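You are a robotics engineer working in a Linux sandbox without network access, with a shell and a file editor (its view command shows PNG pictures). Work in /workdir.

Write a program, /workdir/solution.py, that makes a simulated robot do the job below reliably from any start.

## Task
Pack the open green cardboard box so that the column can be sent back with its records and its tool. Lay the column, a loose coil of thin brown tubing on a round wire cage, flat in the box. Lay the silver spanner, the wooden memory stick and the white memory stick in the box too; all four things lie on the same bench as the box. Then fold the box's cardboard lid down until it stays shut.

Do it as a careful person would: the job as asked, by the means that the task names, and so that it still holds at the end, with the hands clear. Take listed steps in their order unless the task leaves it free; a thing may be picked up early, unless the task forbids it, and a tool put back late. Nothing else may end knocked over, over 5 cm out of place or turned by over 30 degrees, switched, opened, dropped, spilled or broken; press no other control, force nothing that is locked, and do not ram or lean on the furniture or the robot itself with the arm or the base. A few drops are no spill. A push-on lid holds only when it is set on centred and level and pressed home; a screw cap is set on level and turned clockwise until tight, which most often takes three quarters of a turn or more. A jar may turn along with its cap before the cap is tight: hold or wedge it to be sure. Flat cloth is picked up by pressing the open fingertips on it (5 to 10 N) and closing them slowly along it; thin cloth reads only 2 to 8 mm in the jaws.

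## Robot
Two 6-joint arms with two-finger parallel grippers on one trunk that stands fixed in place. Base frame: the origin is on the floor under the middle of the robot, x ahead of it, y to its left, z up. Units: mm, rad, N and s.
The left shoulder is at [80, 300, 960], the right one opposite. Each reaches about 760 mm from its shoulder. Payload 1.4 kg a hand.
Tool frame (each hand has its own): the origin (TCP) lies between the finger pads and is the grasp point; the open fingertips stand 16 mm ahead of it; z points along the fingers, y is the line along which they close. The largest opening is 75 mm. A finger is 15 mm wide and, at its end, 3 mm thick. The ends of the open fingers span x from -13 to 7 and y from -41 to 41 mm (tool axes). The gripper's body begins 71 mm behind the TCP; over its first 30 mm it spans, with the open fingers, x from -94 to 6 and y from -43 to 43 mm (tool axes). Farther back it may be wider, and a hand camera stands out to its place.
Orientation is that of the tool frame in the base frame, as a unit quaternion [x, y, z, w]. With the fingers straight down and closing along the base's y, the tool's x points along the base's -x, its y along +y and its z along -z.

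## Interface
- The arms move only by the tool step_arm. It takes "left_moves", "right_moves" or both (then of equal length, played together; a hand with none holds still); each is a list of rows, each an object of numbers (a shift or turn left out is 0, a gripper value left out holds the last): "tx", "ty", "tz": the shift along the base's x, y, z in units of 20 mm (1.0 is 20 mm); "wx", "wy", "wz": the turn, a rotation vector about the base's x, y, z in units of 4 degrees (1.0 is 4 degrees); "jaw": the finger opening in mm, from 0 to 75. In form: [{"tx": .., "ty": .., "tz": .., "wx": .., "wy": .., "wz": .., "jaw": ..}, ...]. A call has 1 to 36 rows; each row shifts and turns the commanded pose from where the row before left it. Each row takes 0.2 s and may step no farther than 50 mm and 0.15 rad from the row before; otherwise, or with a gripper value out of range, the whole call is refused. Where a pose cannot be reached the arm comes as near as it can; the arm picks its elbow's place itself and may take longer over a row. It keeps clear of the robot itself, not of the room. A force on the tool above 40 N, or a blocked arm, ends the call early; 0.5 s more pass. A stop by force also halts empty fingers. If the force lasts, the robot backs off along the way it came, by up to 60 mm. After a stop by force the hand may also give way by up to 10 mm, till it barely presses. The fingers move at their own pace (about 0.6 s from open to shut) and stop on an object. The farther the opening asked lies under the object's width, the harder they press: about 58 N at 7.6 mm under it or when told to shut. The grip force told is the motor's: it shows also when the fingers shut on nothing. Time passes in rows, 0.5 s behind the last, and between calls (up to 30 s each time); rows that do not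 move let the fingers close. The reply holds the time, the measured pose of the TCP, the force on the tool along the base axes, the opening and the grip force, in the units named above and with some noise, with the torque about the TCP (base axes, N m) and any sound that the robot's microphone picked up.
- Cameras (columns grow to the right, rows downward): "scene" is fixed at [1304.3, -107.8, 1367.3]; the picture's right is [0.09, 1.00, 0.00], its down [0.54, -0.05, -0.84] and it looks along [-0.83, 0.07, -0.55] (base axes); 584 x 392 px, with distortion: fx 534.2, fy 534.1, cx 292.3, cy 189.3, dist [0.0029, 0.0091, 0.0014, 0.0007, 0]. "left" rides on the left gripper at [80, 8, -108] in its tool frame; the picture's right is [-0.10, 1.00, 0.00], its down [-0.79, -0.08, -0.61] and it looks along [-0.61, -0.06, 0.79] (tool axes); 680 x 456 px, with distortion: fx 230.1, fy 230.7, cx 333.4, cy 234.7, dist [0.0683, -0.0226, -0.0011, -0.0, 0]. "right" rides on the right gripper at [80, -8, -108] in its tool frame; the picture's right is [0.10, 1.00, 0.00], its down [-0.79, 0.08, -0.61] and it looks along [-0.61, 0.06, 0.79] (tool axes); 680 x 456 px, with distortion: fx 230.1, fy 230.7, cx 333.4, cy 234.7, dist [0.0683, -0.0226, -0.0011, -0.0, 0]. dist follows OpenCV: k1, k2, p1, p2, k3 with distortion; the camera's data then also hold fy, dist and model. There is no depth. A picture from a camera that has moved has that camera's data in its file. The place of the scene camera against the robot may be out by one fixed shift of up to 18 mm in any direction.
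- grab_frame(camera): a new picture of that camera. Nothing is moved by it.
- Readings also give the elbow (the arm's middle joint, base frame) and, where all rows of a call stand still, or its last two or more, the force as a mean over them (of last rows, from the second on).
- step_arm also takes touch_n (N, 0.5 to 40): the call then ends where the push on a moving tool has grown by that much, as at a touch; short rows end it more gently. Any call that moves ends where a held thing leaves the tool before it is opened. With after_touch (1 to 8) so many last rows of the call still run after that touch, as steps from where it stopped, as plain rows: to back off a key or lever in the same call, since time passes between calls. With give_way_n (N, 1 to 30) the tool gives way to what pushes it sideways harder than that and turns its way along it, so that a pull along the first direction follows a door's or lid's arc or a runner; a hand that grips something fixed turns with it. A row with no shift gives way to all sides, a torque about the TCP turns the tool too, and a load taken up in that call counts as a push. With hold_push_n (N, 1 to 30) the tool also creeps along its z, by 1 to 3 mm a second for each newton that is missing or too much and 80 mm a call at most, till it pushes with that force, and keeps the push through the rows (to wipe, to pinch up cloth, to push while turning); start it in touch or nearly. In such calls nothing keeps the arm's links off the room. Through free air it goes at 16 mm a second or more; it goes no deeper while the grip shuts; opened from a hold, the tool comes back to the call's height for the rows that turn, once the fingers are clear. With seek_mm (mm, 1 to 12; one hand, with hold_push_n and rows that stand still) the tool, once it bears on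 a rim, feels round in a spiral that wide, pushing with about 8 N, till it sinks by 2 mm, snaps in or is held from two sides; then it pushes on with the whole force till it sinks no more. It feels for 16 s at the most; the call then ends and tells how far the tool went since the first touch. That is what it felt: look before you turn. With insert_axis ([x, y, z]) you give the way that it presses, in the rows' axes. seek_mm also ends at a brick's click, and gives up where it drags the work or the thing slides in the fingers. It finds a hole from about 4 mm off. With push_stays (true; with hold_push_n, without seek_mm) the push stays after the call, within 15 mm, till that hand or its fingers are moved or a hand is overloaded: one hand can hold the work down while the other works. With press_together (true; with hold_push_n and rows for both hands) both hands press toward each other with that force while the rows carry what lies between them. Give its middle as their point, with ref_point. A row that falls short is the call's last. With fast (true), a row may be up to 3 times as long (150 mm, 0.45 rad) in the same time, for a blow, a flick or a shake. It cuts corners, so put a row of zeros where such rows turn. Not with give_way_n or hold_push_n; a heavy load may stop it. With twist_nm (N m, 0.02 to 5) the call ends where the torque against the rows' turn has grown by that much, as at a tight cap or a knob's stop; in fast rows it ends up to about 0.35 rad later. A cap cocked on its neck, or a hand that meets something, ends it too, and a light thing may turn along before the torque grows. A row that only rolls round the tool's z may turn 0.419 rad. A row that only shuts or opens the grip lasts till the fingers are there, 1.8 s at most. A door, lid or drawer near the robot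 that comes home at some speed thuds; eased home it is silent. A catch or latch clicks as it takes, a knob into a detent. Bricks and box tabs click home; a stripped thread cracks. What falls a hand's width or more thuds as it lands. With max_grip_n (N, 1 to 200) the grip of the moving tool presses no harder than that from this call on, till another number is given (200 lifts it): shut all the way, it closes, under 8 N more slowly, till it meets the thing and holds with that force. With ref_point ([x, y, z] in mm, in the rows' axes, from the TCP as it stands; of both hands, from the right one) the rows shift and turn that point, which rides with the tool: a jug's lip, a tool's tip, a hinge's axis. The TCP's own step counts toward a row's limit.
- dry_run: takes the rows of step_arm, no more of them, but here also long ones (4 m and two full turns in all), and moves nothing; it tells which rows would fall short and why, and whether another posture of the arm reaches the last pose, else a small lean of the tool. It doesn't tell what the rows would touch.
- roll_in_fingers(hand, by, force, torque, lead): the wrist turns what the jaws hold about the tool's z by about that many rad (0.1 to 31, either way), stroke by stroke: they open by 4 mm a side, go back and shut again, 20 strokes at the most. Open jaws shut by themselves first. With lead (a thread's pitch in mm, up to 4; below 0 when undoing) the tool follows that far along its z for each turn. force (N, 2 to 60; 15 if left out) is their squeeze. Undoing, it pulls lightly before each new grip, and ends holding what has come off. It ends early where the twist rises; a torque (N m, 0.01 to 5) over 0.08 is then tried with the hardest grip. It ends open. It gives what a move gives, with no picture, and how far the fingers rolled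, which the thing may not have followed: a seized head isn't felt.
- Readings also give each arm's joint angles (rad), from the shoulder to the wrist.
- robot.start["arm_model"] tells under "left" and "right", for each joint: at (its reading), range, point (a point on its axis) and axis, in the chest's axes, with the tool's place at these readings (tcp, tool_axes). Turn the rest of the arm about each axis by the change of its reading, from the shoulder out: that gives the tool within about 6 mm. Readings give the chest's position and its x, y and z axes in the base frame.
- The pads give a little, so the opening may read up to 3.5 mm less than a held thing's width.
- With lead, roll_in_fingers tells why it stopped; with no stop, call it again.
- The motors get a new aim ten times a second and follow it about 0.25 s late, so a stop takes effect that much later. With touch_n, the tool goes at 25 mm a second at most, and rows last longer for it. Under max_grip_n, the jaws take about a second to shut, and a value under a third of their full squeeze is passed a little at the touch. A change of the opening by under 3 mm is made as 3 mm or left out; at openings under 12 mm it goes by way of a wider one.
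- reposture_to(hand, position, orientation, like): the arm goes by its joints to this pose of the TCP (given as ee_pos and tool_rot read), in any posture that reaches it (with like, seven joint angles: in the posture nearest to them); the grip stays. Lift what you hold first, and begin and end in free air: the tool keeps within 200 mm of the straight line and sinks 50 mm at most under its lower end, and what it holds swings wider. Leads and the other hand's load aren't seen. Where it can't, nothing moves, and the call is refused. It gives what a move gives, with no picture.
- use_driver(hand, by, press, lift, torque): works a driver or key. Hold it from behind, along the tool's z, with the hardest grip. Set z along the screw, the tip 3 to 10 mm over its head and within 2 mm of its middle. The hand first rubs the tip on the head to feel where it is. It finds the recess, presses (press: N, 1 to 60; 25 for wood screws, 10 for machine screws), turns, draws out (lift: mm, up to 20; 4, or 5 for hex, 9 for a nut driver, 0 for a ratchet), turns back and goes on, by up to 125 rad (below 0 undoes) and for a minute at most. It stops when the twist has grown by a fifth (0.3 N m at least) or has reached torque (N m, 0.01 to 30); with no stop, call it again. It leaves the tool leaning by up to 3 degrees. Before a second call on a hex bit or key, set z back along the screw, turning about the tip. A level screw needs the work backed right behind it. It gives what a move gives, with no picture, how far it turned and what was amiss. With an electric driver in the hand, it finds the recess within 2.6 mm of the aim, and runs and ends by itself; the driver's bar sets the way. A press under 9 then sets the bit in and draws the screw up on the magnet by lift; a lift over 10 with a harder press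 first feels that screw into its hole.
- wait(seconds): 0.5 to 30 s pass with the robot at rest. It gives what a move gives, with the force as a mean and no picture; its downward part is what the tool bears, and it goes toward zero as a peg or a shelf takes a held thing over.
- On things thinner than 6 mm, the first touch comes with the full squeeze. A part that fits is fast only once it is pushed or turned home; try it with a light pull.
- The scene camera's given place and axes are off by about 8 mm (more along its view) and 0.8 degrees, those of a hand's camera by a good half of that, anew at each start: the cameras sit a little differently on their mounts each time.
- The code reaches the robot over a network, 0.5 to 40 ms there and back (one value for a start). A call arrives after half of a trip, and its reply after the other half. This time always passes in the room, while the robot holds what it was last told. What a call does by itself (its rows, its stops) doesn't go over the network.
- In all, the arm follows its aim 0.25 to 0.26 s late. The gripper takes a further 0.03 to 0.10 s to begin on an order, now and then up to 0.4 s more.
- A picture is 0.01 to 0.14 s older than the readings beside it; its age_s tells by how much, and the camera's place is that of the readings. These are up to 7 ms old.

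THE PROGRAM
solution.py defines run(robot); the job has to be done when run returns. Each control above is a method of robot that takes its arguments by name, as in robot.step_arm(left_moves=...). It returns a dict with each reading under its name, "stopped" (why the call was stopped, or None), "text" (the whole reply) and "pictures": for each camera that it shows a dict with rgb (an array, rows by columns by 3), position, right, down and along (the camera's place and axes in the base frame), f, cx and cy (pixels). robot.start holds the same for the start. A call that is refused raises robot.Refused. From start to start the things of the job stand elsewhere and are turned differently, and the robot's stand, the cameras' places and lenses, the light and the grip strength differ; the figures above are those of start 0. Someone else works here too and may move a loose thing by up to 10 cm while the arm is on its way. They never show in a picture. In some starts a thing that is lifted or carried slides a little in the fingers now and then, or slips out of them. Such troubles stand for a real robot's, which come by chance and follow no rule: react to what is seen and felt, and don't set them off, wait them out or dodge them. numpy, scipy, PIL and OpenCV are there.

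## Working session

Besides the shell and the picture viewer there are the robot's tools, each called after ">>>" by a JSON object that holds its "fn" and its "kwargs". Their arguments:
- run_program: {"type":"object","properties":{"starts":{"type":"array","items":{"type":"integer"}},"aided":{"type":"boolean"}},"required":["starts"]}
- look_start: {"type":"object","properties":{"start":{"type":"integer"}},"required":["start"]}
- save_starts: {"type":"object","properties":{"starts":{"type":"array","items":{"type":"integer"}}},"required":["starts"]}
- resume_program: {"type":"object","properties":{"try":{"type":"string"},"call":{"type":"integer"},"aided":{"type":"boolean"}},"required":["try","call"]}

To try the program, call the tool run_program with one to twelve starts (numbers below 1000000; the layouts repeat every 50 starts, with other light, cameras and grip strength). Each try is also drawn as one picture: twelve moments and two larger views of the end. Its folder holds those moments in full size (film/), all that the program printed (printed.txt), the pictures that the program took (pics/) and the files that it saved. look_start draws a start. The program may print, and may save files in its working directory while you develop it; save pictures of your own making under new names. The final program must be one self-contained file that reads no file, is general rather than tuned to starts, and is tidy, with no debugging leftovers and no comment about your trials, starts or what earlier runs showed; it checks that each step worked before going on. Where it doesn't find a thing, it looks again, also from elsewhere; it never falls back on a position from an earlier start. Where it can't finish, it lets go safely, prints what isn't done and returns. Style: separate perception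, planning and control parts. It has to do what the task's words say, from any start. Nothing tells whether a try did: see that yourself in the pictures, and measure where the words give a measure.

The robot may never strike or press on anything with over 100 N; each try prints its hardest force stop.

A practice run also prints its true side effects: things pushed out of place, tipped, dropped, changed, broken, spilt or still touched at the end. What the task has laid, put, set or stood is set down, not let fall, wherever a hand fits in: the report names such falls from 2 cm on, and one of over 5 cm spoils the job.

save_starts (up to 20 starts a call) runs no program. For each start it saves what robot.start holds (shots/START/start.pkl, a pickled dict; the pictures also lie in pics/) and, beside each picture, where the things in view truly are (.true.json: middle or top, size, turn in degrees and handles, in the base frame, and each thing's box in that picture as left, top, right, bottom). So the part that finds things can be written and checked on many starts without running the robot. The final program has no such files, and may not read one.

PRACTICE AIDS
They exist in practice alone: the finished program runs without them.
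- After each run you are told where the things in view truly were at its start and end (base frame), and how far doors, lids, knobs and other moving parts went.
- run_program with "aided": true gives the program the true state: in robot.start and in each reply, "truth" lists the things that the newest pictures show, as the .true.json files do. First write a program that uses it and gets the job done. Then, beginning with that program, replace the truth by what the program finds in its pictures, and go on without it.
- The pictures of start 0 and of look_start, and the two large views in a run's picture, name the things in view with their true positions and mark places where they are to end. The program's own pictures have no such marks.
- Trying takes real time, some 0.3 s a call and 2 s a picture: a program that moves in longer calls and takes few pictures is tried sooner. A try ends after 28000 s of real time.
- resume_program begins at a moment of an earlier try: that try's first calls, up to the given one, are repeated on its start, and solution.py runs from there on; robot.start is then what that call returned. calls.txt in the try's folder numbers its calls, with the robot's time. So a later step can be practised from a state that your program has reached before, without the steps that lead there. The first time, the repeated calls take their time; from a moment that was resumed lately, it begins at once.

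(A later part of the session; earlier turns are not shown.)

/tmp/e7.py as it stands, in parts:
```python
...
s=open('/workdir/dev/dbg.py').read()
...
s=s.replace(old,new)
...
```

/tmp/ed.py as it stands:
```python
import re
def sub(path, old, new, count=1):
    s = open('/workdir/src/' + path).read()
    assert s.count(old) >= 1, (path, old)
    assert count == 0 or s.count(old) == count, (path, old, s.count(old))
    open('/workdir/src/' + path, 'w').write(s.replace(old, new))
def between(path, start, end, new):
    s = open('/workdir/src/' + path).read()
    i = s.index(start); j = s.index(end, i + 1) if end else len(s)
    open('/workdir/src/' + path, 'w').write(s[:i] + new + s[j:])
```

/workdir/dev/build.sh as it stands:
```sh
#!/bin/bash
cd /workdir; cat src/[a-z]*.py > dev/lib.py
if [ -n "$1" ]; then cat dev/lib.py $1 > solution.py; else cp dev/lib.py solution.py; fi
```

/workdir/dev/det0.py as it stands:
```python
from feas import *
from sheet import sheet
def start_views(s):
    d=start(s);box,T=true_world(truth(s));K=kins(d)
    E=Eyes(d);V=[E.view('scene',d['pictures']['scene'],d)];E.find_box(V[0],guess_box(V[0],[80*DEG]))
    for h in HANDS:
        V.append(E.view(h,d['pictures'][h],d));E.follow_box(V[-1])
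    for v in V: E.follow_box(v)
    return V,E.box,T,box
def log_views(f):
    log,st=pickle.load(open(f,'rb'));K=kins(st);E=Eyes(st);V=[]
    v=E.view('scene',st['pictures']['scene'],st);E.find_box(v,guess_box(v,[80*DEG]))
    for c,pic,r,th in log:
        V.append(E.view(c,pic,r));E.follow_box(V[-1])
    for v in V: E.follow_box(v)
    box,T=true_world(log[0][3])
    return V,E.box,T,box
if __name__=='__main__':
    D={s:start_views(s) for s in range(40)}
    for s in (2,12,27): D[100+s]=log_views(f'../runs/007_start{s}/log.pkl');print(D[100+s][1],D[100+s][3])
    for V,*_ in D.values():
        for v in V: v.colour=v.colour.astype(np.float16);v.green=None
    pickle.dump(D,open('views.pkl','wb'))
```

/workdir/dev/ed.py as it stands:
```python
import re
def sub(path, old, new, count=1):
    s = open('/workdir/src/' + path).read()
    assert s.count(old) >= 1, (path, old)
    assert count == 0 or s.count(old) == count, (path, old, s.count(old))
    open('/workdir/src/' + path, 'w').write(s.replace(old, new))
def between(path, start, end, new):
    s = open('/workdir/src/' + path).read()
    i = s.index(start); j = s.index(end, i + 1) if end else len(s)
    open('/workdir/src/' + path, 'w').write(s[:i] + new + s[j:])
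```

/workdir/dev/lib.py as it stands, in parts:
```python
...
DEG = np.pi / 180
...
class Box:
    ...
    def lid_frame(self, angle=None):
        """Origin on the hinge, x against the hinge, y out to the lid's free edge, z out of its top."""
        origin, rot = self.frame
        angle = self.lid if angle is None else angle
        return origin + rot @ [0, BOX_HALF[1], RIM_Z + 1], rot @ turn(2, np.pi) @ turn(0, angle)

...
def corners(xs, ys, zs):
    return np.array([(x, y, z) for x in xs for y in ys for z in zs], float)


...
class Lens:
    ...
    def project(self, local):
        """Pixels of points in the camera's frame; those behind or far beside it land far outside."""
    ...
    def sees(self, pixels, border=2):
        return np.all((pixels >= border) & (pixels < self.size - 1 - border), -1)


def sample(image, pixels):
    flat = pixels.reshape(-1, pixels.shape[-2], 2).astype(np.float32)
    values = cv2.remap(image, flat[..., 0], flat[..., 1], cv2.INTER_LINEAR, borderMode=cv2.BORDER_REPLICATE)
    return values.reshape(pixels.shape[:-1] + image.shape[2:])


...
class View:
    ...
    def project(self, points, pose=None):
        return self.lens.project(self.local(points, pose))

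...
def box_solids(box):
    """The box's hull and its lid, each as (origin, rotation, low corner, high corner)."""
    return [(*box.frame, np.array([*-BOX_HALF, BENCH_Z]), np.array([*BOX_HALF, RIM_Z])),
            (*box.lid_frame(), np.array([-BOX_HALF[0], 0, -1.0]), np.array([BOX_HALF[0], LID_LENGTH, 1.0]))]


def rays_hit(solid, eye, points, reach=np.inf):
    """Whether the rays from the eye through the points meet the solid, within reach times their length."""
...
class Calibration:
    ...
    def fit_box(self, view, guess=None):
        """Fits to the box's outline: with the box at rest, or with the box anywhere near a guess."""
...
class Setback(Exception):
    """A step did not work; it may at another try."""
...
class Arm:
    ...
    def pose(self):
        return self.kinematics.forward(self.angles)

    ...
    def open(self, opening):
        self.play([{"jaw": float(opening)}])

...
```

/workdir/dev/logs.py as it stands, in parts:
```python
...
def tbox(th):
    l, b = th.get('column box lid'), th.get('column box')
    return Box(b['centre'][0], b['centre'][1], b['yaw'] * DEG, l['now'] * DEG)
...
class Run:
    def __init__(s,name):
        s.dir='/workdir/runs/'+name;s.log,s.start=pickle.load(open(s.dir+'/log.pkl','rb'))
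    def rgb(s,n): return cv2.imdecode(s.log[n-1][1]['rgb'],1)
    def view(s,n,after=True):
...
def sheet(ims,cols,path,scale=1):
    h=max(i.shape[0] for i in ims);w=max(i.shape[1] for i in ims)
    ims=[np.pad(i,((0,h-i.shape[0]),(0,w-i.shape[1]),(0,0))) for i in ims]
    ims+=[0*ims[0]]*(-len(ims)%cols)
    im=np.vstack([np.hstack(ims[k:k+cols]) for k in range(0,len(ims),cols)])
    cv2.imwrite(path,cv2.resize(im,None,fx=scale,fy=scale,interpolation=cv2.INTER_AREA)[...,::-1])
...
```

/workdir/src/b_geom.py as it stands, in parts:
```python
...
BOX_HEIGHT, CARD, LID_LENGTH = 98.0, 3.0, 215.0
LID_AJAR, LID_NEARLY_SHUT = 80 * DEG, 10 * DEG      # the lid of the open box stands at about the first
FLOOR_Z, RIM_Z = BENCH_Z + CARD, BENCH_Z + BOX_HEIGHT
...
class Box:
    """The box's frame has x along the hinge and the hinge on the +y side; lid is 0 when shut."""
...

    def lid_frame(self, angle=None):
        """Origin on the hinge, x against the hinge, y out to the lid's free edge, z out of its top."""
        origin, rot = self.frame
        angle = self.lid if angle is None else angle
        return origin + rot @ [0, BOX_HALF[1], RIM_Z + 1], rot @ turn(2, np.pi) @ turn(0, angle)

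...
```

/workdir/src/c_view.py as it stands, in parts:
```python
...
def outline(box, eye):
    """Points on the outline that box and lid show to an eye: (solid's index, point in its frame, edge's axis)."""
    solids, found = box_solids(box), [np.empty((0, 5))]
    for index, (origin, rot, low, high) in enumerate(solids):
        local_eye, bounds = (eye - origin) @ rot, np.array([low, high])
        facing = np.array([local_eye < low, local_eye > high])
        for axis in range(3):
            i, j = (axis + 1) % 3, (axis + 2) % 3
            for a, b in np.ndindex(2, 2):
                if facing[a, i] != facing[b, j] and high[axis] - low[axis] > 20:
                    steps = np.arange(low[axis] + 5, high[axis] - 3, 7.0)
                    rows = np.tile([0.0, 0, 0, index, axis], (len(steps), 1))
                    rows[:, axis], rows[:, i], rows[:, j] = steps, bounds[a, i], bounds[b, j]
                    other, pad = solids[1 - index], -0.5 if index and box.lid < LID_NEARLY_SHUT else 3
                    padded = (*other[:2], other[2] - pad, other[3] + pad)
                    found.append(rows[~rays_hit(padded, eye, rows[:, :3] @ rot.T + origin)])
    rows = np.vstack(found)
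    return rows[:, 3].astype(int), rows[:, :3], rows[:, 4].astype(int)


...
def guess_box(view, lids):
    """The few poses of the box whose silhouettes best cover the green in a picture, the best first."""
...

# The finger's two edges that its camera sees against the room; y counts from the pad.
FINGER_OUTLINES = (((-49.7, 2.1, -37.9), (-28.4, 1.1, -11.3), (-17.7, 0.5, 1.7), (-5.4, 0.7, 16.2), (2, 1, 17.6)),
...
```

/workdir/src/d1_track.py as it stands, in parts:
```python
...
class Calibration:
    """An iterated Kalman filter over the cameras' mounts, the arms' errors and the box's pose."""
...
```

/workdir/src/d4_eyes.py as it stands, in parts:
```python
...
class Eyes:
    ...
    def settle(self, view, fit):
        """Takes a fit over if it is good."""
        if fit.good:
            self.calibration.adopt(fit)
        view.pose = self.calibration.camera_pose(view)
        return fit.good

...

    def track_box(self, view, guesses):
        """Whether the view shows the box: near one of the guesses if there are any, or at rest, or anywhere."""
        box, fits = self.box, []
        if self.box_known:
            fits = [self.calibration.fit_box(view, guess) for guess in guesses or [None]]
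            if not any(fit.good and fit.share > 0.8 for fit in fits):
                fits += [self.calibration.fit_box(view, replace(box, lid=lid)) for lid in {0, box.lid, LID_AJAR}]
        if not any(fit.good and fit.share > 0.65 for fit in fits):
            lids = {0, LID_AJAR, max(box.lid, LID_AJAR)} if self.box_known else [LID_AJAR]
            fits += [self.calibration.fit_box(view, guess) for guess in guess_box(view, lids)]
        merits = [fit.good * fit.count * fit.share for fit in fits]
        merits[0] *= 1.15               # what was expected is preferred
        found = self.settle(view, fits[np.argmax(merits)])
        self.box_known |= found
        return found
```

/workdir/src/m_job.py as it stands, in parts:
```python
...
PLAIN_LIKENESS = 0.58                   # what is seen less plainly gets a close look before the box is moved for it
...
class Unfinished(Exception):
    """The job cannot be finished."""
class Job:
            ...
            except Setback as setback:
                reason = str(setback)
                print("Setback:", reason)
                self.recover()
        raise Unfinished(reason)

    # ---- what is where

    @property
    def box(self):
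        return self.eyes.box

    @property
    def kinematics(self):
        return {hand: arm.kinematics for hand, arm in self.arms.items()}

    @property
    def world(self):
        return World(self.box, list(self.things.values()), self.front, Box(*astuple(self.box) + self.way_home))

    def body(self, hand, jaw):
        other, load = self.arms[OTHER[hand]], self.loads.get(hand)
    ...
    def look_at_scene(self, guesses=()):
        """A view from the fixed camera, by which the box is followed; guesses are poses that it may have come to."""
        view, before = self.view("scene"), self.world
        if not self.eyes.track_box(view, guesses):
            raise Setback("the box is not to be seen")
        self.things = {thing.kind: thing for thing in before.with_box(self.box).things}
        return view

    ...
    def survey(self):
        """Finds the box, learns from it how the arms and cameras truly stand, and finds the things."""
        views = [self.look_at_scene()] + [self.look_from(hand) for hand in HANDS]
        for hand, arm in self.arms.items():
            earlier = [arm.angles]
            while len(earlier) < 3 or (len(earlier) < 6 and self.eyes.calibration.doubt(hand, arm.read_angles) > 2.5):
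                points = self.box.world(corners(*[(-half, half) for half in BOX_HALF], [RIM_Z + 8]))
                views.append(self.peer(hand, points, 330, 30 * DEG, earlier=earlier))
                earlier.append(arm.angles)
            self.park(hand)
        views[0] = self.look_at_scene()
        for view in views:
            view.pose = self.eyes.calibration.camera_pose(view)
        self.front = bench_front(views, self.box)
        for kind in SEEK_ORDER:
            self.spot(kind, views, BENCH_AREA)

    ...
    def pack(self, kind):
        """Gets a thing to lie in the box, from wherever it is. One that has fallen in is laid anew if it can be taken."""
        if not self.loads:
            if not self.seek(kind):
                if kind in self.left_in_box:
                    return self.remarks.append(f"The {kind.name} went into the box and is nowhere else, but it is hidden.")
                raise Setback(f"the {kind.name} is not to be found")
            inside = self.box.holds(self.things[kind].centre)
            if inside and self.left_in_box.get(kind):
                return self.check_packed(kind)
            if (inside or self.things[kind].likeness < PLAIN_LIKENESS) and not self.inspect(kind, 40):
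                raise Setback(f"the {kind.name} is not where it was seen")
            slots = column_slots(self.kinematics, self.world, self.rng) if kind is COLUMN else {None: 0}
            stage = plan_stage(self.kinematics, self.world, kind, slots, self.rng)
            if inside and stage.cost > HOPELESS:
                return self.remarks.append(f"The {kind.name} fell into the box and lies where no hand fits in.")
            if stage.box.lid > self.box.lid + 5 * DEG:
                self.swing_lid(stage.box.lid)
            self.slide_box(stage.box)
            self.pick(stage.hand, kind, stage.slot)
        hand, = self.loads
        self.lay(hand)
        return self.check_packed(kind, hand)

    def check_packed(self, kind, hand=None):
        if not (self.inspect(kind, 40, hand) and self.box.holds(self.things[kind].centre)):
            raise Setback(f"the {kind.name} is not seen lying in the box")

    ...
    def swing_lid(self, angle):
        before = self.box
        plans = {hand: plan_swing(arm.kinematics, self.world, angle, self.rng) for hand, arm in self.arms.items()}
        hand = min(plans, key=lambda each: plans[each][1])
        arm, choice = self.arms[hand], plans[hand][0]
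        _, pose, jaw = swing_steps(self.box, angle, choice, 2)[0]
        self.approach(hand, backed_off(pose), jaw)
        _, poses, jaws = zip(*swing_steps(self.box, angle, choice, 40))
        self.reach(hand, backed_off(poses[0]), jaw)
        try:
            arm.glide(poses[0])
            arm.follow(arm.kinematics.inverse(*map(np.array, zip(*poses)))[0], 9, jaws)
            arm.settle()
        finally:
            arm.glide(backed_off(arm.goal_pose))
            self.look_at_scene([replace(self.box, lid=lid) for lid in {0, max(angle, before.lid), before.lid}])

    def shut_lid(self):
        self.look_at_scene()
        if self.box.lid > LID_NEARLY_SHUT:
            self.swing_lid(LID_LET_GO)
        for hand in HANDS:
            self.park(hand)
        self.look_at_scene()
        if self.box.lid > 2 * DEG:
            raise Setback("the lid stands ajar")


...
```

View /workdir/view/s.png

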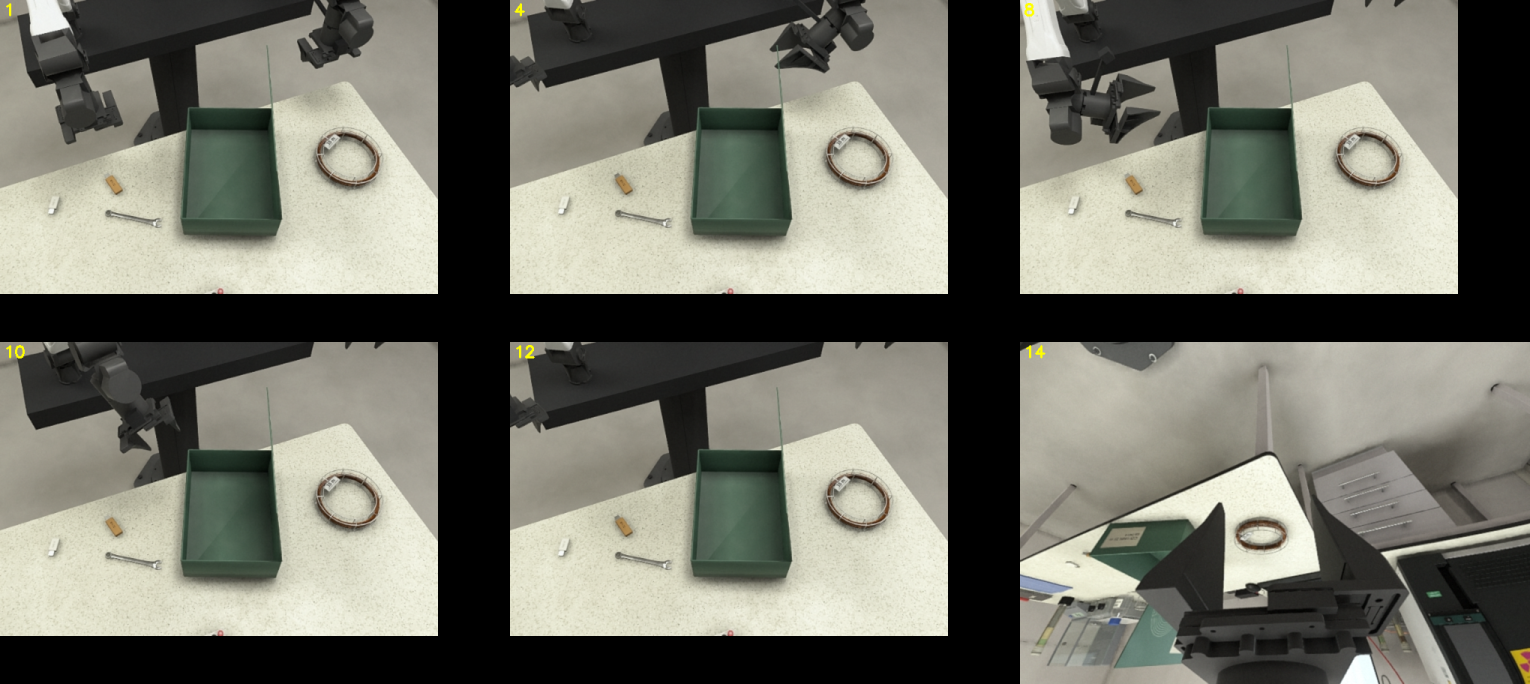

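```bash
cd /workdir/dev; ls ../runs | tr '\n' ' ' | cut -c1-3000; cat > lab1.py <<'E'
from logs import *
import os
ims=[];cams=[]
for d in sorted(glob.glob('/workdir/runs/01[4-9]_start*')):
    if not os.path.exists(d+'/log.pkl'): continue
    try: r=Run(os.path.basename(d))
    except Exception as e: print(d,'x');continue
    n=max(i+1 for i,e in enumerate(r.log) if e[0]=='scene')
    v=r.view(n);b=r.E.box
    cams.append(v.told[0])
    if b.lid>5*DEG: continue
    o,rot=b.lid_frame(0)
    g=np.stack(np.meshgrid(np.arange(-150,150,2.),np.arange(0,215,2.)),-1);g=np.dstack([g,g[...,0]*0+1.5])
    im=sample(r.rgb(n),v.project(g@rot.T+o)).copy();cv2.putText(im,d.split('start')[1],(2,12),0,.45,(255,255,0),1);ims.append(im)
sheet(ims,10,'/workdir/view/s.png')
c=np.array(cams);print(len(c),c.min(0),c.max(0))
E
OMP_NUM_THREADS=1 python lab1.py
```

```text
003_start0 004_start35 005_start35 006_start35 007_start12 007_start2 007_start27 008_start12 008_start27 009_start0 010_start0 011_start0 012_start0 012_start13 012_start3 012_start4 013_start1 013_start12 013_start16 013_start22 013_start24 013_start28 013_start30 013_start33 013_start34 013_start39 013_start6 013_start7 014_start1 014_start10 014_start11 014_start12 014_start16 014_start2 014_start30 014_start33 014_start5 014_start7 014_start8 014_start9 015_start12 016_start7 017_start14 017_start15 018_start0 018_start25 018_start26 018_start27 018_start29 018_start3 018_start35 018_start39 019_start50 019_start64 019_start67 019_start68 019_start69 019_start70 019_start71 019_start73 019_start81 019_start82 019_start86 019_start87 
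34 [  418.1 -1014.2  1367.3] [1591.4  731.9 2215.7]
```

View /workdir/view/s.png

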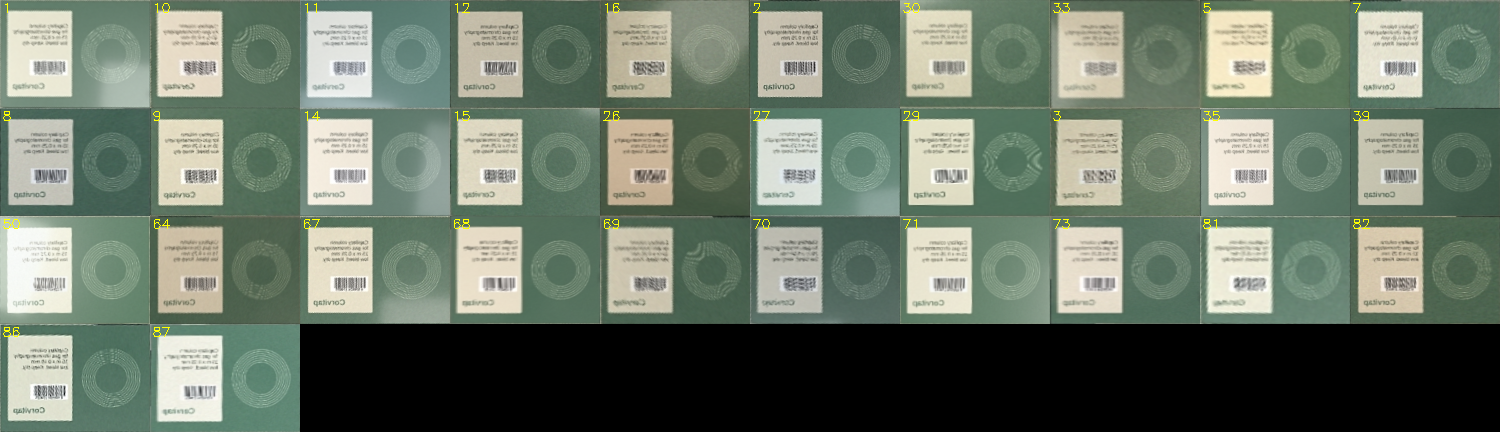

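```bash
cd /workdir/dev; cat > lab2.py <<'E'
from logs import *
import os
np.set_printoptions(precision=2,suppress=True,linewidth=200)
LABEL=corners(np.linspace(-122,-18,8),np.linspace(32,181,10),[1.5])
out=[]
for d in sorted(glob.glob('/workdir/runs/01[4-9]_start*')):
    r=Run(os.path.basename(d))
    ns=[i+1 for i,e in enumerate(r.log) if e[0]=='scene']
    for n in ns[::6]+ns[-2:]:
        v=r.view(n);b=r.E.box
        if 'column box lid' in r.th: b.lid=tbox(r.th).lid
        o,rot=b.lid_frame(0);pts=LABEL@rot.T+o;px=v.project(pts)
        seen=v.lens.sees(px)&(sample(v.hidden,px)==0)
        cov=rays_hit(box_solids(b)[1],v.pose[0],pts,1) if b.lid>10*DEG else np.zeros(len(pts),bool)
        out.append((d.split('/')[-1],n,b.lid/DEG,seen,cov,sample(v.green,px),sample(v.colour,px).mean(1)))
pickle.dump(out,open('lab2.pkl','wb'))
for name,f in (('green<.04',lambda g,c:g<.04),('c>.5',lambda g,c:c>.5),('both',lambda g,c:(g<.04)&(c>.45))):
    sh=[(np.mean(f(g,c)[s]),d,n) for d,n,l,s,cv,g,c in out if l<3 and s.mean()>.3]
    op=[(np.mean(f(g,c)[s&~cv]),d,n) for d,n,l,s,cv,g,c in out if l>30 and (s&~cv).mean()>.3]
    print(name,len(sh),len(op));print(' shut',[(round(a,2),d,n) for a,d,n in sorted(sh)[:4]]);print(' open',[(round(a,2),d,n) for a,d,n in sorted(op)[-5:]])
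r=Run('019_start50')
for n in (4,6,8,10,12,13):
    v=r.view(n,after=False);C=r.E.calibration;b=replace(C.box,lid=80*DEG)
    print(n,[(f.count,round(f.share,2),round(f.state[39]/DEG,1)) for f in (C.fit_box(v),C.fit_box(v,b),C.fit_box(v,replace(b,lid=0)))])
E
OMP_NUM_THREADS=1 python lab2.py
```

```text
Traceback (most recent call last):
  File "/workdir/dev/lab2.py", line 11, in <module>
    if 'column box lid' in r.th: b.lid=tbox(r.th).lid
                                       ~~~~^^^^^^
  File "/workdir/dev/logs.py", line 7, in tbox
    return Box(b['centre'][0], b['centre'][1], b['yaw'] * DEG, l['now'] * DEG)
               ~^^^^^^^^^^
TypeError: 'NoneType' object is not subscriptable
```

```bash
cd /workdir/dev; sed -i "s/b.lid=tbox(r.th).lid/b.lid=r.th['column box lid']['now']*DEG/" lab2.py; OMP_NUM_THREADS=1 python lab2.py
```

```text
Traceback (most recent call last):
  File "/workdir/dev/lab2.py", line 7, in <module>
    r=Run(os.path.basename(d))
  File "/workdir/dev/logs.py", line 13, in __init__
    s.dir='/workdir/runs/'+name;s.log,s.start=pickle.load(open(s.dir+'/log.pkl','rb'))
                                                          ~~~~^^^^^^^^^^^^^^^^^^^^^^^
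FileNotFoundError: [Errno 2] No such file or directory: '/workdir/runs/015_start12/log.pkl'
```

```bash
cd /workdir/dev; sed -i "s|^    r=Run(os.path.basename(d))|    if not os.path.exists(d+'/log.pkl'): continue\n    r=Run(os.path.basename(d))|" lab2.py; OMP_NUM_THREADS=1 python lab2.py
```

```text
green<.04 77 251
 shut [(np.float64(1.0), '014_start1', 85), (np.float64(1.0), '014_start1', 86), (np.float64(1.0), '014_start10', 81), (np.float64(1.0), '014_start10', 82)]
 open [(np.float64(0.43), '018_start39', 50), (np.float64(0.43), '014_start33', 75), (np.float64(0.44), '018_start39', 73), (np.float64(0.47), '018_start26', 85), (np.float64(0.56), '014_start33', 85)]
c>.5 77 251
 shut [(np.float64(0.98), '014_start2', 90), (np.float64(0.98), '014_start2', 91), (np.float64(0.99), '014_start12', 83), (np.float64(0.99), '014_start12', 83)]
 open [(np.float64(0.36), '014_start1', 24), (np.float64(0.36), '019_start71', 1), (np.float64(0.36), '019_start71', 13), (np.float64(0.39), '014_start33', 1), (np.float64(0.41), '014_start33', 13)]
both 77 251
 shut [(np.float64(0.99), '014_start12', 83), (np.float64(0.99), '014_start12', 83), (np.float64(0.99), '014_start2', 90), (np.float64(0.99), '014_start2', 91)]
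 open [(np.float64(0.16), '014_start9', 70), (np.float64(0.16), '018_start35', 61), (np.float64(0.21), '014_start33', 85), (np.float64(0.22), '018_start35', 105), (np.float64(0.23), '014_start33', 75)]
4 [(130, 0.82, np.float64(80.3)), (129, 0.82, np.float64(80.2)), (138, 0.82, np.float64(-0.9))]
6 [(129, 0.84, np.float64(80.3)), (129, 0.84, np.float64(80.3)), (141, 0.84, np.float64(-0.9))]
8 [(127, 0.72, np.float64(80.3)), (127, 0.72, np.float64(80.2)), (135, 0.8, np.float64(-0.9))]
10 [(147, 0.88, np.float64(-0.6)), (137, 0.77, np.float64(80.2)), (148, 0.88, np.float64(-0.7))]
12 [(142, 0.85, np.float64(-0.6)), (138, 0.78, np.float64(80.1)), (142, 0.85, np.float64(-0.8))]
13 [(141, 0.84, np.float64(-0.6)), (138, 0.78, np.float64(80.0)), (142, 0.85, np.float64(-0.7))]
```

```bash
cd /workdir; cat > /tmp/e1.py <<'E'
import sys; sys.path.insert(0,'/workdir/dev')
from ed import *
sub('c_view.py', '''# The finger's two edges that its camera sees''', '''LABEL = corners(np.linspace(-122, -18, 8), np.linspace(32, 181, 10), [CARD / 2])    # the lid's white label, in its frame


def label_on_top(view, box):
    """Whether the label is seen where the shut lid has it; None if that place is hidden.

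    This tells a shut box from one whose open lid is seen edge-on, which the outline does not."""
    origin, rot = box.lid_frame(0)
    points = LABEL @ rot.T + origin
    pixels = view.project(points)
    seen = view.lens.sees(pixels) & (sample(view.hidden, pixels) == 0)
    if not box.shut:
        seen &= ~rays_hit(box_solids(box)[1], view.pose[0], points, 1)
    white = (sample(view.green, pixels) < 0.04) & (sample(view.colour, pixels).mean(1) > 0.45)
    return bool(np.mean(white[seen]) > 0.65) if seen.mean() > 0.25 else None


# The finger's two edges that its camera sees''')
sub('c_view.py', "-0.5 if index and box.lid < LID_NEARLY_SHUT else 3", "-0.5 if index and box.shut else 3")
sub('b_geom.py', '''    def lid_frame(self, angle=None):''', '''    @property
    def shut(self):
        """Whether the lid is down, or nearly."""
        return self.lid < 10 * DEG

    def lid_frame(self, angle=None):''')
sub('b_geom.py', "LID_AJAR, LID_NEARLY_SHUT = 80 * DEG, 10 * DEG      # the lid of the open box stands at about the first", "LID_AJAR = 80 * DEG                     # the lid of the open box stands at about this angle")
between('d4_eyes.py', "    def track_box(self", None, '''    def track_box(self, view, guesses):
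        """Whether the view shows the box: near one of the guesses if there are any, or at rest, or anywhere."""
        box, fits = self.box, []
        may_be_shut = self.box_known and any(each.shut for each in (box, *guesses))

        def fits_near(starts):
            for start in starts:
                fit = self.calibration.fit_box(view, start)
                label = label_on_top(view, fit.box)
                if fit.good and ((may_be_shut or not fit.box.shut) if label is None else label == fit.box.shut):
                    yield fit

        if self.box_known:
            fits += fits_near(guesses or [None])
            if not any(fit.share > 0.8 for fit in fits):
                fits += fits_near(replace(box, lid=lid) for lid in (box.lid, LID_AJAR, 0))
        if not any(fit.share > 0.65 for fit in fits):
            fits += fits_near(guess_box(view, {0, LID_AJAR, max(box.lid, LID_AJAR)} if self.box_known else [LID_AJAR]))
        if fits:
            expected = fits[0]
            self.box_known = self.settle(view, max(fits, key=lambda fit: fit.count * fit.share * (1.15 if fit is expected else 1)))
        return bool(fits)
''')
sub('d1_track.py', '''    @property
    def good(self):''', '''    @property
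    def box(self):
        return Box(*self.state[Calibration.BOX])

    @property
    def good(self):''')
sub('m_job.py', '''            self.look_at_scene([replace(self.box, lid=lid) for lid in {0, max(angle, before.lid), before.lid}])
''', '''            self.look_at_scene([replace(self.box, lid=lid) for lid in (angle if angle > before.lid else 0, before.lid)])
        if abs(self.box.lid - angle) > 12 * DEG:
            raise Setback("the lid has not come along")
''')
sub('m_job.py', "        if self.box.lid > LID_NEARLY_SHUT:\n", "        if not self.box.shut:\n")
E
python /tmp/e1.py; grep -n "LID_NEARLY" src/* dev/dbg*.py; grep -h "plan_legs\|plan_swing\|plan_stage" runs/01[4-9]*/trace.txt | awk '{for(i=1;i<=NF;i++) if($i ~ /^plan_/){ if($i=="plan_stage") print $i, $NF; else print $i,$(i+1)}}' | sort -k1,1 -k2,2n | uniq -c | awk '{printf "%s:%s x%s  ", $2,$3,$1}'
```

```text
plan_legs:0 x34  plan_legs:1 x1  plan_legs:2 x2  plan_legs:3 x3  plan_legs:4 x1  plan_legs:5 x3  plan_legs:6 x3  plan_legs:7 x1  plan_legs:8 x1  plan_legs:9 x1  plan_legs:10 x2  plan_legs:13 x4  plan_legs:16 x1  plan_legs:37 x1  plan_legs:40 x1  plan_legs:45 x2  plan_legs:46 x1  plan_legs:47 x1  plan_stage:1 x11  plan_stage:2 x8  plan_stage:3 x16  plan_stage:4 x13  plan_stage:5 x11  plan_stage:6 x14  plan_stage:7 x7  plan_stage:8 x4  plan_stage:9 x9  plan_stage:10 x4  plan_stage:11 x4  plan_stage:12 x3  plan_stage:13 x4  plan_stage:14 x9  plan_stage:15 x6  plan_stage:16 x4  plan_stage:17 x5  plan_stage:18 x4  plan_stage:19 x2  plan_stage:20 x1  plan_stage:21 x4  plan_stage:22 x1  plan_stage:23 x1  plan_stage:24 x1  plan_stage:26 x1  plan_stage:27 x2  plan_stage:29 x1  plan_stage:30 x1  plan_stage:32 x1  plan_stage:40 x2  plan_stage:43 x1  plan_stage:49 x2  plan_stage:65 x1  plan_stage:66 x1  plan_stage:67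 x1  plan_stage:501 x1  plan_stage:513 x1  plan_swing:2 x39  plan_swing:3 x40  plan_swing:4 x8  plan_swing:5 x5  plan_swing:6 x2  plan_swing:15 x1  plan_swing:23 x5  plan_swing:24 x3  plan_swing:25 x2  plan_swing:26 x1  plan_swing:27 x1  plan_swing:29 x1  plan_swing:31 x1  plan_swing:33 x1  plan_swing:34 x1  plan_swing:39 x1  
```

```bash
cd /workdir; cat > /tmp/e2.py <<'E'
import sys; sys.path.insert(0,'/workdir/dev')
from ed import *
sub('m_job.py', '''            if (inside or self.things[kind].likeness < PLAIN_LIKENESS)''', '''            self.check_open()
            if (inside or self.things[kind].likeness < PLAIN_LIKENESS)''')
sub('m_job.py', '''    def check_packed(self''', '''    def check_open(self):
        if self.box.shut:
            raise Unfinished("the lid has fallen shut")

    def check_packed(self''')
sub('m_job.py', '''        self.look_at_scene()
        load.lay = plan_lay''', '''        self.look_at_scene()
        self.check_open()
        load.lay = plan_lay''')
E
python /tmp/e2.py; dev/build.sh dev/dbg.py; ls shots | sort -n | tr '\n' ' '; ls dev; cat src/d2_things.py
```

```text
0 1 2 3 4 5 6 7 8 9 10 11 12 13 14 15 16 17 18 19 20 21 22 23 24 25 26 27 28 29 30 31 32 33 34 35 36 37 38 39 build.sh
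cal1.py
cal2.py
cal3.py
cal4.py
camerr.py
col1.py
crop1.py
dbg.py
dbg_drop.py
det0.py
det1.py
det2.py
ed.py
exp2.py
exp3.py
exp4.py
exp5.py
exp_base.py
feas.py
feas2.py
feas3.py
feas4.py
feas5.py
feas6.out
feas6.py
feas6_old.py
feas7.py
feas8.py
feas9.py
fr1.py
fr2.py
front.pkl
holds.py
holds2.py
kin0.py
lab1.py
lab2.pkl
lab2.py
lib.py
logs.py
ov1.py
ov2.py
ov3.py
redo.py
sheet.py
t1.py
t2.py
t3.py
t4.py
t5.py
t6.py
t7.py
tag.pkl
truth.py
views.pkl
x1.py
x10.py
x11.pkl
x11.py
x12.py
x13.py
x14.py
x2.py
x3.py
x4.py
x5.py
x6.py
x7.py
x8.py
x9.py
# ======================================================================================
# Perception: the things
# ======================================================================================

BENCH_AREA = np.array([[260.0, -600.0], [800.0, 620.0]])
ORANGE, WHITE, METAL, LABEL, PLAIN = range(5)       # what a spot may look like


def around(centre, reach):
    return np.array([centre[:2] - reach, centre[:2] + reach])


def ramp(values, zero, one):
    return np.clip((values - zero) / (one - zero), 0, 1)


def patch(x0, x1, y0, y1, step=3.5):
    return corners(np.linspace(x0, x1, int((x1 - x0) / step) + 1), np.linspace(y0, y1, int((y1 - y0) / step) + 1), [0])[:, :2]


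def arc(radius, count, x=0.0):
    angles = np.arange(count) * 2 * np.pi / count
    return np.column_stack([x + radius * np.cos(angles), radius * np.sin(angles)])


def border(x0, x1, half):
    """Strips just outside the long sides and the back of a stick's body."""
    return [patch(x0, x1, half + 2, half + 6), patch(x0, x1, -half - 6, -half - 2), patch(x0 - 6, x0 - 2, -half, half)]


@dataclass(frozen=True)
class Template:
    """How a thing looks from above: parts (look, weight, points), and strips round it that do not have its look."""
    height: float
    parts: list
    strips: list
    threshold: float


TEMPLATES = {
    COLUMN: Template(17, [(ORANGE, 0.25, np.vstack([arc(r, 48)[k * 12:k * 12 + 12] for r in (72, 74, 76)])) for k in range(4)],
                     [arc(40, 24), arc(105, 48)], 0.35),
    SPANNER: Template(4, [(METAL, 0.25, patch(-52, -2, -3, 3, 3)), (METAL, 0.25, patch(2, 50, -3, 3, 3)),
                          (METAL, 0.25, arc(5.5, 8, -62)), (METAL, 0.25, np.vstack([patch(52, 64, y, y) for y in (-7, 7)]))],
                      [patch(-48, 42, 8, 12, 4), patch(-48, 42, -12, -8, 4), patch(-82, -75, -4, 4), patch(75, 82, -4, 4)], 0.45),
    WOODEN_STICK: Template(9, [(ORANGE, 0.45, patch(-30, -8, -8.5, 8.5)), (ORANGE, 0.45, patch(-4, 18, -8.5, 8.5)),
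                               (METAL, 0.1, patch(23, 31, -4, 4))], border(-32, 20, 10.5) + [patch(24, 28, -10, 10)], 0.5),
    WHITE_STICK: Template(7, [(WHITE, 0.375, patch(-21, -8, -8, 8, 3)), (WHITE, 0.375, patch(-5, 8, -8, 8, 3)),
                              (METAL, 0.25, patch(12, 21, -4.5, 4.5, 3))], border(-22.5, 9.5, 9.5) + [patch(25, 29, -8, 8)], 0.35),
}


def card_solids(box):
    """The box's four walls and its lid, a little thickened."""
    (origin, rot, low, high), lid = box_solids(box)
    solids = [(*lid[:2], lid[2] - 3, lid[3] + 3)]
    for axis, end in np.ndindex(2, 2):
        bounds = np.array([low - 3, high + 3])
        bounds[1 - end, axis] = bounds[end, axis] + (CARD + 6) * (1 - 2 * end)
        solids.append((origin, rot, *bounds))
    return solids


def in_sight(view, box, points):
    """The pixels of points, and whether neither the robot nor the box hides them."""
    local = view.local(points)
    pixels = view.lens.project(local)
    seen = view.lens.sees(pixels) & (local[..., 2] > 30) & (sample(view.hidden, pixels) == 0)
    for solid in card_solids(box):
        seen[seen] = ~rays_hit(solid, view.pose[0], points[seen], 1)
    return pixels, seen


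def bench_front(views, box):
    """The x of the bench's front edge: the line along y across which the light changes most."""
    xs = np.arange(240, 560, 2.0)
    points = corners(xs, np.arange(-500, 400, 6), [BENCH_Z]).reshape(len(xs), -1, 3)
    change, count = 0, 30
    for view in views:
        pixels, seen = in_sight(view, box, points)
        light, seen = np.log(sample(view.colour, pixels) + 0.03), seen & ~box.holds(points)
        both = seen[4:] & seen[:-4]
        change += np.sum(np.minimum(np.abs(light[4:] - light[:-4]).max(-1), 0.25) * both, 1)
        count += both.sum(1)
    return xs[2 + np.argmax(ndimage.uniform_filter1d(change / count, 3))]


def orangeness(red, green, blue):
    return ramp((red - blue) / (red + blue + 0.05), 0.06, 0.22) * (red > 1.1 * green)


def local_median(values, seen, size):
    """The median round each spot, with unseen spots filled from the nearest seen ones."""
    nearest = ndimage.distance_transform_edt(~seen[::4, ::4], return_distances=False, return_indices=True)
    coarse = ndimage.median_filter(values[::4, ::4][tuple(nearest)], size // 4 | 1, mode="nearest")
    return cv2.resize(coarse, None, fx=4, fy=4)[:values.shape[0], :values.shape[1]]


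class TopView:
    """What some views show of a level plane, but for the known things: how much each spot has of each look. Rows run along x."""

    STEP = 1.5

    def __init__(self, views, world, area, height):
        self.low, self.box, self.height = area[0], world.box, height
        xs, ys = (np.arange(a, b, self.STEP, dtype=np.float32) for a, b in area.T)
        self.points = np.stack([*np.meshgrid(xs, ys, indexing="ij"), np.full((len(xs), len(ys)), height, np.float32)], -1)
        self.in_box = self.box.holds(self.points)
        looks, weights = np.zeros((len(xs), len(ys), 5), np.float32), np.zeros((len(xs), len(ys)), np.float32)
        for view in views:
            eye, (pixels, seen) = view.pose[0], in_sight(view, self.box, self.points)
            seen &= self.in_box | (self.points[..., 0] > world.front)
            for thing in world.things:
                near = seen & (np.abs(self.points - thing.centre).max(-1) < thing.kind.size[0])
                seen[near] = ~self.covered(thing, eye, self.points[near])
            if seen[::4, ::4].sum() > 20:
                weight = seen * (view.lens.focal[0] * (eye[2] - height) / np.sum((self.points - eye) ** 2, -1)) ** 2
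                looks += weight[..., None] * self.looks_of(sample(view.colour, pixels), seen)
                weights += weight
        self.maps = np.dstack([looks / np.maximum(weights, 1e-9)[..., None], weights > 0]).astype(np.float32)

    def covered(self, thing, eye, points):
        """Whether the eye sees a thing in the direction of points."""
        shares = (thing.ground + np.array([0, 0.5, 1]) * thing.kind.size[2] - self.height) / (eye[2] - self.height)
        return thing_distance(thing, points + shares[:, None, None] * (eye - points)).min(0) < 4

    def looks_of(self, colour, seen):
        red, green, blue = np.moveaxis(cv2.GaussianBlur(colour, (0, 0), 0.7), -1, 0)
        light, tint = np.log(0.3 * red + 0.6 * green + 0.1 * blue + 0.03), (blue - 0.75 * green - 0.25 * red) / (green + 0.05)
        verdure = (green - 0.7 * red - 0.3 * blue) / (green + 0.03)
        ground_light, ground_tint, ground_verdure = (local_median(values, seen, int(66 / self.STEP)) for values in (light, tint, verdure))
        lighter, bluer = light - ground_light, tint - ground_tint
        not_card = ramp(verdure / np.maximum(ground_verdure, 0.04), 0.75, 0.45)
        grey = ramp(tint, 0.16, 0.1) * ramp(tint, -0.12, -0.06) * ramp(np.abs(red - green) / (green + 0.05), 0.2, 0.1)
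        white = np.clip(bluer / 0.045 + np.clip(lighter / 0.2, -1.2, 0.8), 0, 1) * ramp(light, -1.5, -1.0)
        metal = np.clip(np.maximum(np.abs(lighter) / 0.25, bluer / 0.05) - 0.15, 0, 1)
        white = grey * np.where(self.in_box, not_card * ramp(lighter, 0.1, 0.4), white)
        metal = grey * np.where(self.in_box, not_card, metal)
        on_bench = ramp(ground_light, -0.9, -0.6) * ramp(ground_tint, 0.035, 0.02)
        plain = ramp(np.abs(bluer), 0.05, 0.02) * ramp(np.abs(lighter + 0.1), 0.6, 0.25) * on_bench
        return np.dstack([orangeness(red, green, blue), white, metal, white * metal, plain])

    def read(self, look, points, poses):
        """For each pose (x, y, yaw): the mean look over those of the points that are seen, and their share."""
        world = points @ transposed(turn(2, poses[:, 2])[:, :2, :2]) + poses[:, None, :2]
        pixels = ((world - self.low) / self.STEP)[..., ::-1].astype(np.float32)
        value, seen = (cv2.remap(np.ascontiguousarray(self.maps[..., k]), pixels, None, cv2.INTER_LINEAR).mean(1) for k in (look, -1))
        return value / np.maximum(seen, 0.3), seen

    def scores(self, template, poses):
        parts, shares = np.array([self.read(look, points, poses) for look, _, points in template.parts]).transpose(1, 0, 2)
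        weights = np.array([weight for _, weight, _ in template.parts])
        main = [k for k, part in enumerate(template.parts) if part[1] == weights.max()]
        strips = np.array([self.read(template.parts[0][0], points, poses)[0] for points in template.strips])
        score = 0.7 * weights @ parts + 0.3 * parts[main].min(0) - 0.7 * strips.mean(0) - 0.3 * strips.max(0)
        plain = np.sort([self.read(PLAIN, points, poses)[0] for points in template.strips], axis=0)
        alone = 0.5 + 0.5 * plain[-1] if template.parts[0][0] == ORANGE else ramp(0.15 * plain[0] + 0.85 * plain[1:].mean(0), 0.2, 0.85)
        return score * np.where(self.box.holds(poses), 1, alone) * np.minimum(weights @ shares / 0.7, 1)

    def best_near(self, kind, pose, rng):
        span = np.array([10, 10, 15 * DEG])
        pose, cost = refine(lambda trial: -self.scores(TEMPLATES[kind], trial), pose[None], pose - span, pose + span, rng, rounds=7)
        return pose, -cost

    def find(self, kind, rng):
        """The pose (x, y, yaw) at which the maps are most like the thing, and its score."""
        template = TEMPLATES[kind]
        look = self.maps[..., template.parts[0][0]]
        if kind is COLUMN:
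            spots, yaws = self.points[::4, ::4].reshape(-1, 3), [0]
        else:
            plain = np.where(self.in_box, 1, cv2.blur(self.maps[..., PLAIN], (25, 25)))
            merit = (cv2.GaussianBlur(look, (0, 0), 2) * plain)[::3, ::3].ravel()
            spots, yaws = self.points[::3, ::3].reshape(-1, 3)[np.argsort(-merit)[:1200]], np.arange(36) * 10 * DEG
        poses = np.vstack([spots * [1, 1, 0] + [0, 0, yaw] for yaw in yaws])
        scores = np.concatenate([self.scores(template, poses[k:k + 20000]) for k in range(0, len(poses), 20000)])
        found = []
        for _ in range(3):
            first = poses[np.argmax(scores)]
            found.append(self.best_near(kind, first, rng))
            scores[(np.linalg.norm(poses[:, :2] - first[:2], axis=1) < 25) & (np.cos(poses[:, 2] - first[2]) > 0)] = -1
        return max(found, key=lambda pair: pair[1])


def tag_direction(views, world, centre):
    """The direction from the column's centre to its tag."""
    top = TopView(views, world, around(centre, CAGE_OUTER), centre[2] + CAGE_HEIGHT / 2)
    poses = centre * [1, 1, 0] + corners([0], [0], np.arange(120) * 3 * DEG)
    tag, beside = (top.read(LABEL, patch(x0, x1, 2 - TAG_HALF, TAG_HALF - 2), poses)[0]
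                   for x0, x1 in ((TAG_INNER + 3, CAGE_INNER - 3), (TAG_INNER - 11, TAG_INNER - 5)))
    return poses[np.argmax(tag - 0.5 * beside), 2]


def top_view_for(kind, views, world, area):
    """Beyond the bench's edge only the column's colour is told from the floor's."""
    world = replace(world, front=world.front - CAGE_OUTER) if kind is COLUMN else world
    return TopView(views, world, area, BENCH_Z + TEMPLATES[kind].height)


def find_thing(kind, views, world, area, rng):
    """The thing of this kind in an area, or None. The world's things are not taken for it."""
    pose, score = top_view_for(kind, views, world, area).find(kind, rng)
    if score < TEMPLATES[kind].threshold:
        return None
    centre = np.array([*pose[:2], (FLOOR_Z if world.box.holds(pose) else BENCH_Z) + kind.size[2] / 2])
    return Thing(kind, centre, tag_direction(views, replace(world, front=0), centre) if kind is COLUMN else pose[2], score)


def misplacement(thing, views, world, rng):
    """From where a thing is thought to be to where views show it: zero if they show it poorly, None if it has gone."""
    kind = thing.kind
    top = top_view_for(kind, views, world, around(thing.centre, 60 + kind.size[0] / 2))
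    starts = np.array([*thing.centre[:2], thing.yaw]) + corners([0], (-12, 0, 12), [0]) @ thing.frame[1].T
    pose, score = max((top.best_near(kind, start, rng) for start in starts), key=lambda pair: pair[1])
    return (pose - thing.centre) * [1, 1, 0] * (score > TEMPLATES[kind].threshold) if score > 0.2 else None


def column_hold(views, tool, hold):
    """The held column's pose in the tool frame. It may have swung about the fingers: the coil's colour shows how far."""
    ring = arc((CAGE_INNER + CAGE_OUTER) / 2, 120) @ np.eye(2, 3)

    def swung(by):
        return chained((np.zeros(3), exp_rot(by)), hold)

    def off_ring(view, pixels, by):
        centre, rot = chained(tool, swung(by))
        points = ring @ rot.T + centre
        scale = np.maximum(view.local(points)[:, 2], 30) / view.lens.focal[0]
        return np.min(cdist(pixels, view.project(points)) * scale, 1)

    spots = []
    for view in views:
        orange = orangeness(*np.moveaxis(cv2.GaussianBlur(view.colour, (0, 0), 1), -1, 0))
        pixels = np.argwhere(orange > 0.7)[:, ::-1]
        pixels = pixels[off_ring(view, pixels, np.zeros(3)) < 45]
        spots.append((view, pixels[::len(pixels) // 300 + 1]))

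    def misses(by):
        return np.concatenate([np.arcsinh(off_ring(view, pixels, by) / 8) for view, pixels in spots] + [25 * by])

    return swung(least_squares(misses, np.zeros(3)).x)
```

```bash
cd /workdir; sed -i 's/^LABEL = corners(\(.*\))    # the lid.s white label, in its frame/LID_LABEL = corners(\1)    # the white label, in the lid'"'"'s frame/; s/points = LABEL @ rot.T/points = LID_LABEL @ rot.T/' src/c_view.py; grep -n LABEL src/c_view.py; dev/build.sh dev/dbg.py; cat dev/truth.py; cat dev/det2.py | head -50
```

```text
228:LID_LABEL = corners(np.linspace(-122, -18, 8), np.linspace(32, 181, 10), [CARD / 2])    # the white label, in the lid's frame
236:    points = LID_LABEL @ rot.T + origin
import json,pickle
def truth(s):
    th={}
    for c in ['scene','left','right']:
        for t in json.load(open(f'/workdir/shots/{s}/pics/000_{c}.true.json'))['things']:
            th[t['name']+('T' if 'top' in t else '')]=t
    return th
def start(s): return pickle.load(open(f'/workdir/shots/{s}/start.pkl','rb'))
from det0 import *
from multiprocessing import Pool
import lib
D=pickle.load(open('views.pkl','rb'))
for k in KINDS: lib.TEMPLATES[k]=replace(TEMPLATES[k],threshold=-9)
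kind=KINDS[int(sys.argv[1])]
def job(s):
    V,box,T,tb=D[s];rng=np.random.default_rng(0)
    for v in V:v.colour=v.colour.astype(np.float32)
    known=[Thing(k,box.world(tb.local(t.centre)),t.yaw) for k,t in T.items()]
    t,sc=find_thing(kind,V,box,BENCH_AREA,known,rng)
    n=90;g=np.linspace(-80,80,n);P=np.stack([*np.meshgrid(g,g),np.zeros((n,n))],-1)@turn(2,t.yaw).T+t.centre
    row=[]
    for v in (V[0],V[1] if t.centre[1]>0 else V[2]):
        u=v.project(P);im=np.clip(sample(v.colour,u)[:,:,::-1]*210,0,255).astype(np.uint8);im[(sample(v.hidden,u)>0)|~v.lens.sees(u)]//=3;row.append(im)
    im=cv2.resize(np.hstack(row),None,fx=1.5,fy=1.5);cv2.putText(im,f'{s} {sc:.2f} {t.centre[0]:.0f},{t.centre[1]:.0f}',(2,12),0,.45,(0,0,255),1)
    return im
with Pool(2) as p: sheet(p.map(job,range(40)),'../view/a.png',6)
```

>>> {"fn": "save_starts", "kwargs": {"starts": [100,101,102,103,104,105,106,107,108,109,110,111,112,113,114,115,116,117,118,119]}}

```text
shots/100: start.pkl, pics/000_scene.true.json, pics/000_right.true.json, pics/000_left.true.json
shots/101: start.pkl, pics/000_scene.true.json, pics/000_right.true.json, pics/000_left.true.json
shots/102: start.pkl, pics/000_scene.true.json, pics/000_right.true.json, pics/000_left.true.json
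shots/103: start.pkl, pics/000_scene.true.json, pics/000_right.true.json, pics/000_left.true.json
shots/104: start.pkl, pics/000_scene.true.json, pics/000_right.true.json, pics/000_left.true.json
shots/105: start.pkl, pics/000_scene.true.json, pics/000_right.true.json, pics/000_left.true.json
shots/106: start.pkl, pics/000_scene.true.json, pics/000_right.true.json, pics/000_left.true.json
shots/107: start.pkl, pics/000_scene.true.json, pics/000_right.true.json, pics/000_left.true.json
shots/108: start.pkl, pics/000_scene.true.json, pics/000_right.true.json, pics/000_left.true.json
shots/109: start.pkl, pics/000_scene.true.json, pics/000_right.true.json, pics/000_left.true.json
shots/110: start.pkl, pics/000_scene.true.json, pics/000_right.true.json, pics/000_left.true.json
shots/111: start.pkl, pics/000_scene.true.json, pics/000_right.true.json, pics/000_left.true.json
shots/112: start.pkl, pics/000_scene.true.json, pics/000_right.true.json, pics/000_left.true.json
shots/113: start.pkl, pics/000_scene.true.json, pics/000_right.true.json, pics/000_left.true.json
shots/114: start.pkl, pics/000_scene.true.json, pics/000_right.true.json, pics/000_left.true.json
shots/115: start.pkl, pics/000_scene.true.json, pics/000_right.true.json, pics/000_left.true.json
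shots/116: start.pkl, pics/000_scene.true.json, pics/000_right.true.json, pics/000_left.true.json
shots/117: start.pkl, pics/000_scene.true.json, pics/000_right.true.json, pics/000_left.true.json
shots/118: start.pkl, pics/000_scene.true.json, pics/000_right.true.json, pics/000_left.true.json
shots/119: start.pkl, pics/000_scene.true.json, pics/000_right.true.json, pics/000_left.true.json
```

>>> {"fn": "save_starts", "kwargs": {"starts": [120,121,122,123,124,125,126,127,128,129,130,131,132,133,134,135,136,137,138,139]}}

```text
shots/120: start.pkl, pics/000_scene.true.json, pics/000_right.true.json, pics/000_left.true.json
shots/121: start.pkl, pics/000_scene.true.json, pics/000_right.true.json, pics/000_left.true.json
shots/122: start.pkl, pics/000_scene.true.json, pics/000_right.true.json, pics/000_left.true.json
shots/123: start.pkl, pics/000_scene.true.json, pics/000_right.true.json, pics/000_left.true.json
shots/124: start.pkl, pics/000_scene.true.json, pics/000_right.true.json, pics/000_left.true.json
shots/125: start.pkl, pics/000_scene.true.json, pics/000_right.true.json, pics/000_left.true.json
shots/126: start.pkl, pics/000_scene.true.json, pics/000_right.true.json, pics/000_left.true.json
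shots/127: start.pkl, pics/000_scene.true.json, pics/000_right.true.json, pics/000_left.true.json
shots/128: start.pkl, pics/000_scene.true.json, pics/000_right.true.json, pics/000_left.true.json
shots/129: start.pkl, pics/000_scene.true.json, pics/000_right.true.json, pics/000_left.true.json
shots/130: start.pkl, pics/000_scene.true.json, pics/000_right.true.json, pics/000_left.true.json
shots/131: start.pkl, pics/000_scene.true.json, pics/000_right.true.json, pics/000_left.true.json
shots/132: start.pkl, pics/000_scene.true.json, pics/000_right.true.json, pics/000_left.true.json
shots/133: start.pkl, pics/000_scene.true.json, pics/000_right.true.json, pics/000_left.true.json
shots/134: start.pkl, pics/000_scene.true.json, pics/000_right.true.json, pics/000_left.true.json
shots/135: start.pkl, pics/000_scene.true.json, pics/000_right.true.json, pics/000_left.true.json
shots/136: start.pkl, pics/000_scene.true.json, pics/000_right.true.json, pics/000_left.true.json
shots/137: start.pkl, pics/000_scene.true.json, pics/000_right.true.json, pics/000_left.true.json
shots/138: start.pkl, pics/000_scene.true.json, pics/000_right.true.json, pics/000_left.true.json
shots/139: start.pkl, pics/000_scene.true.json, pics/000_right.true.json, pics/000_left.true.json
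```

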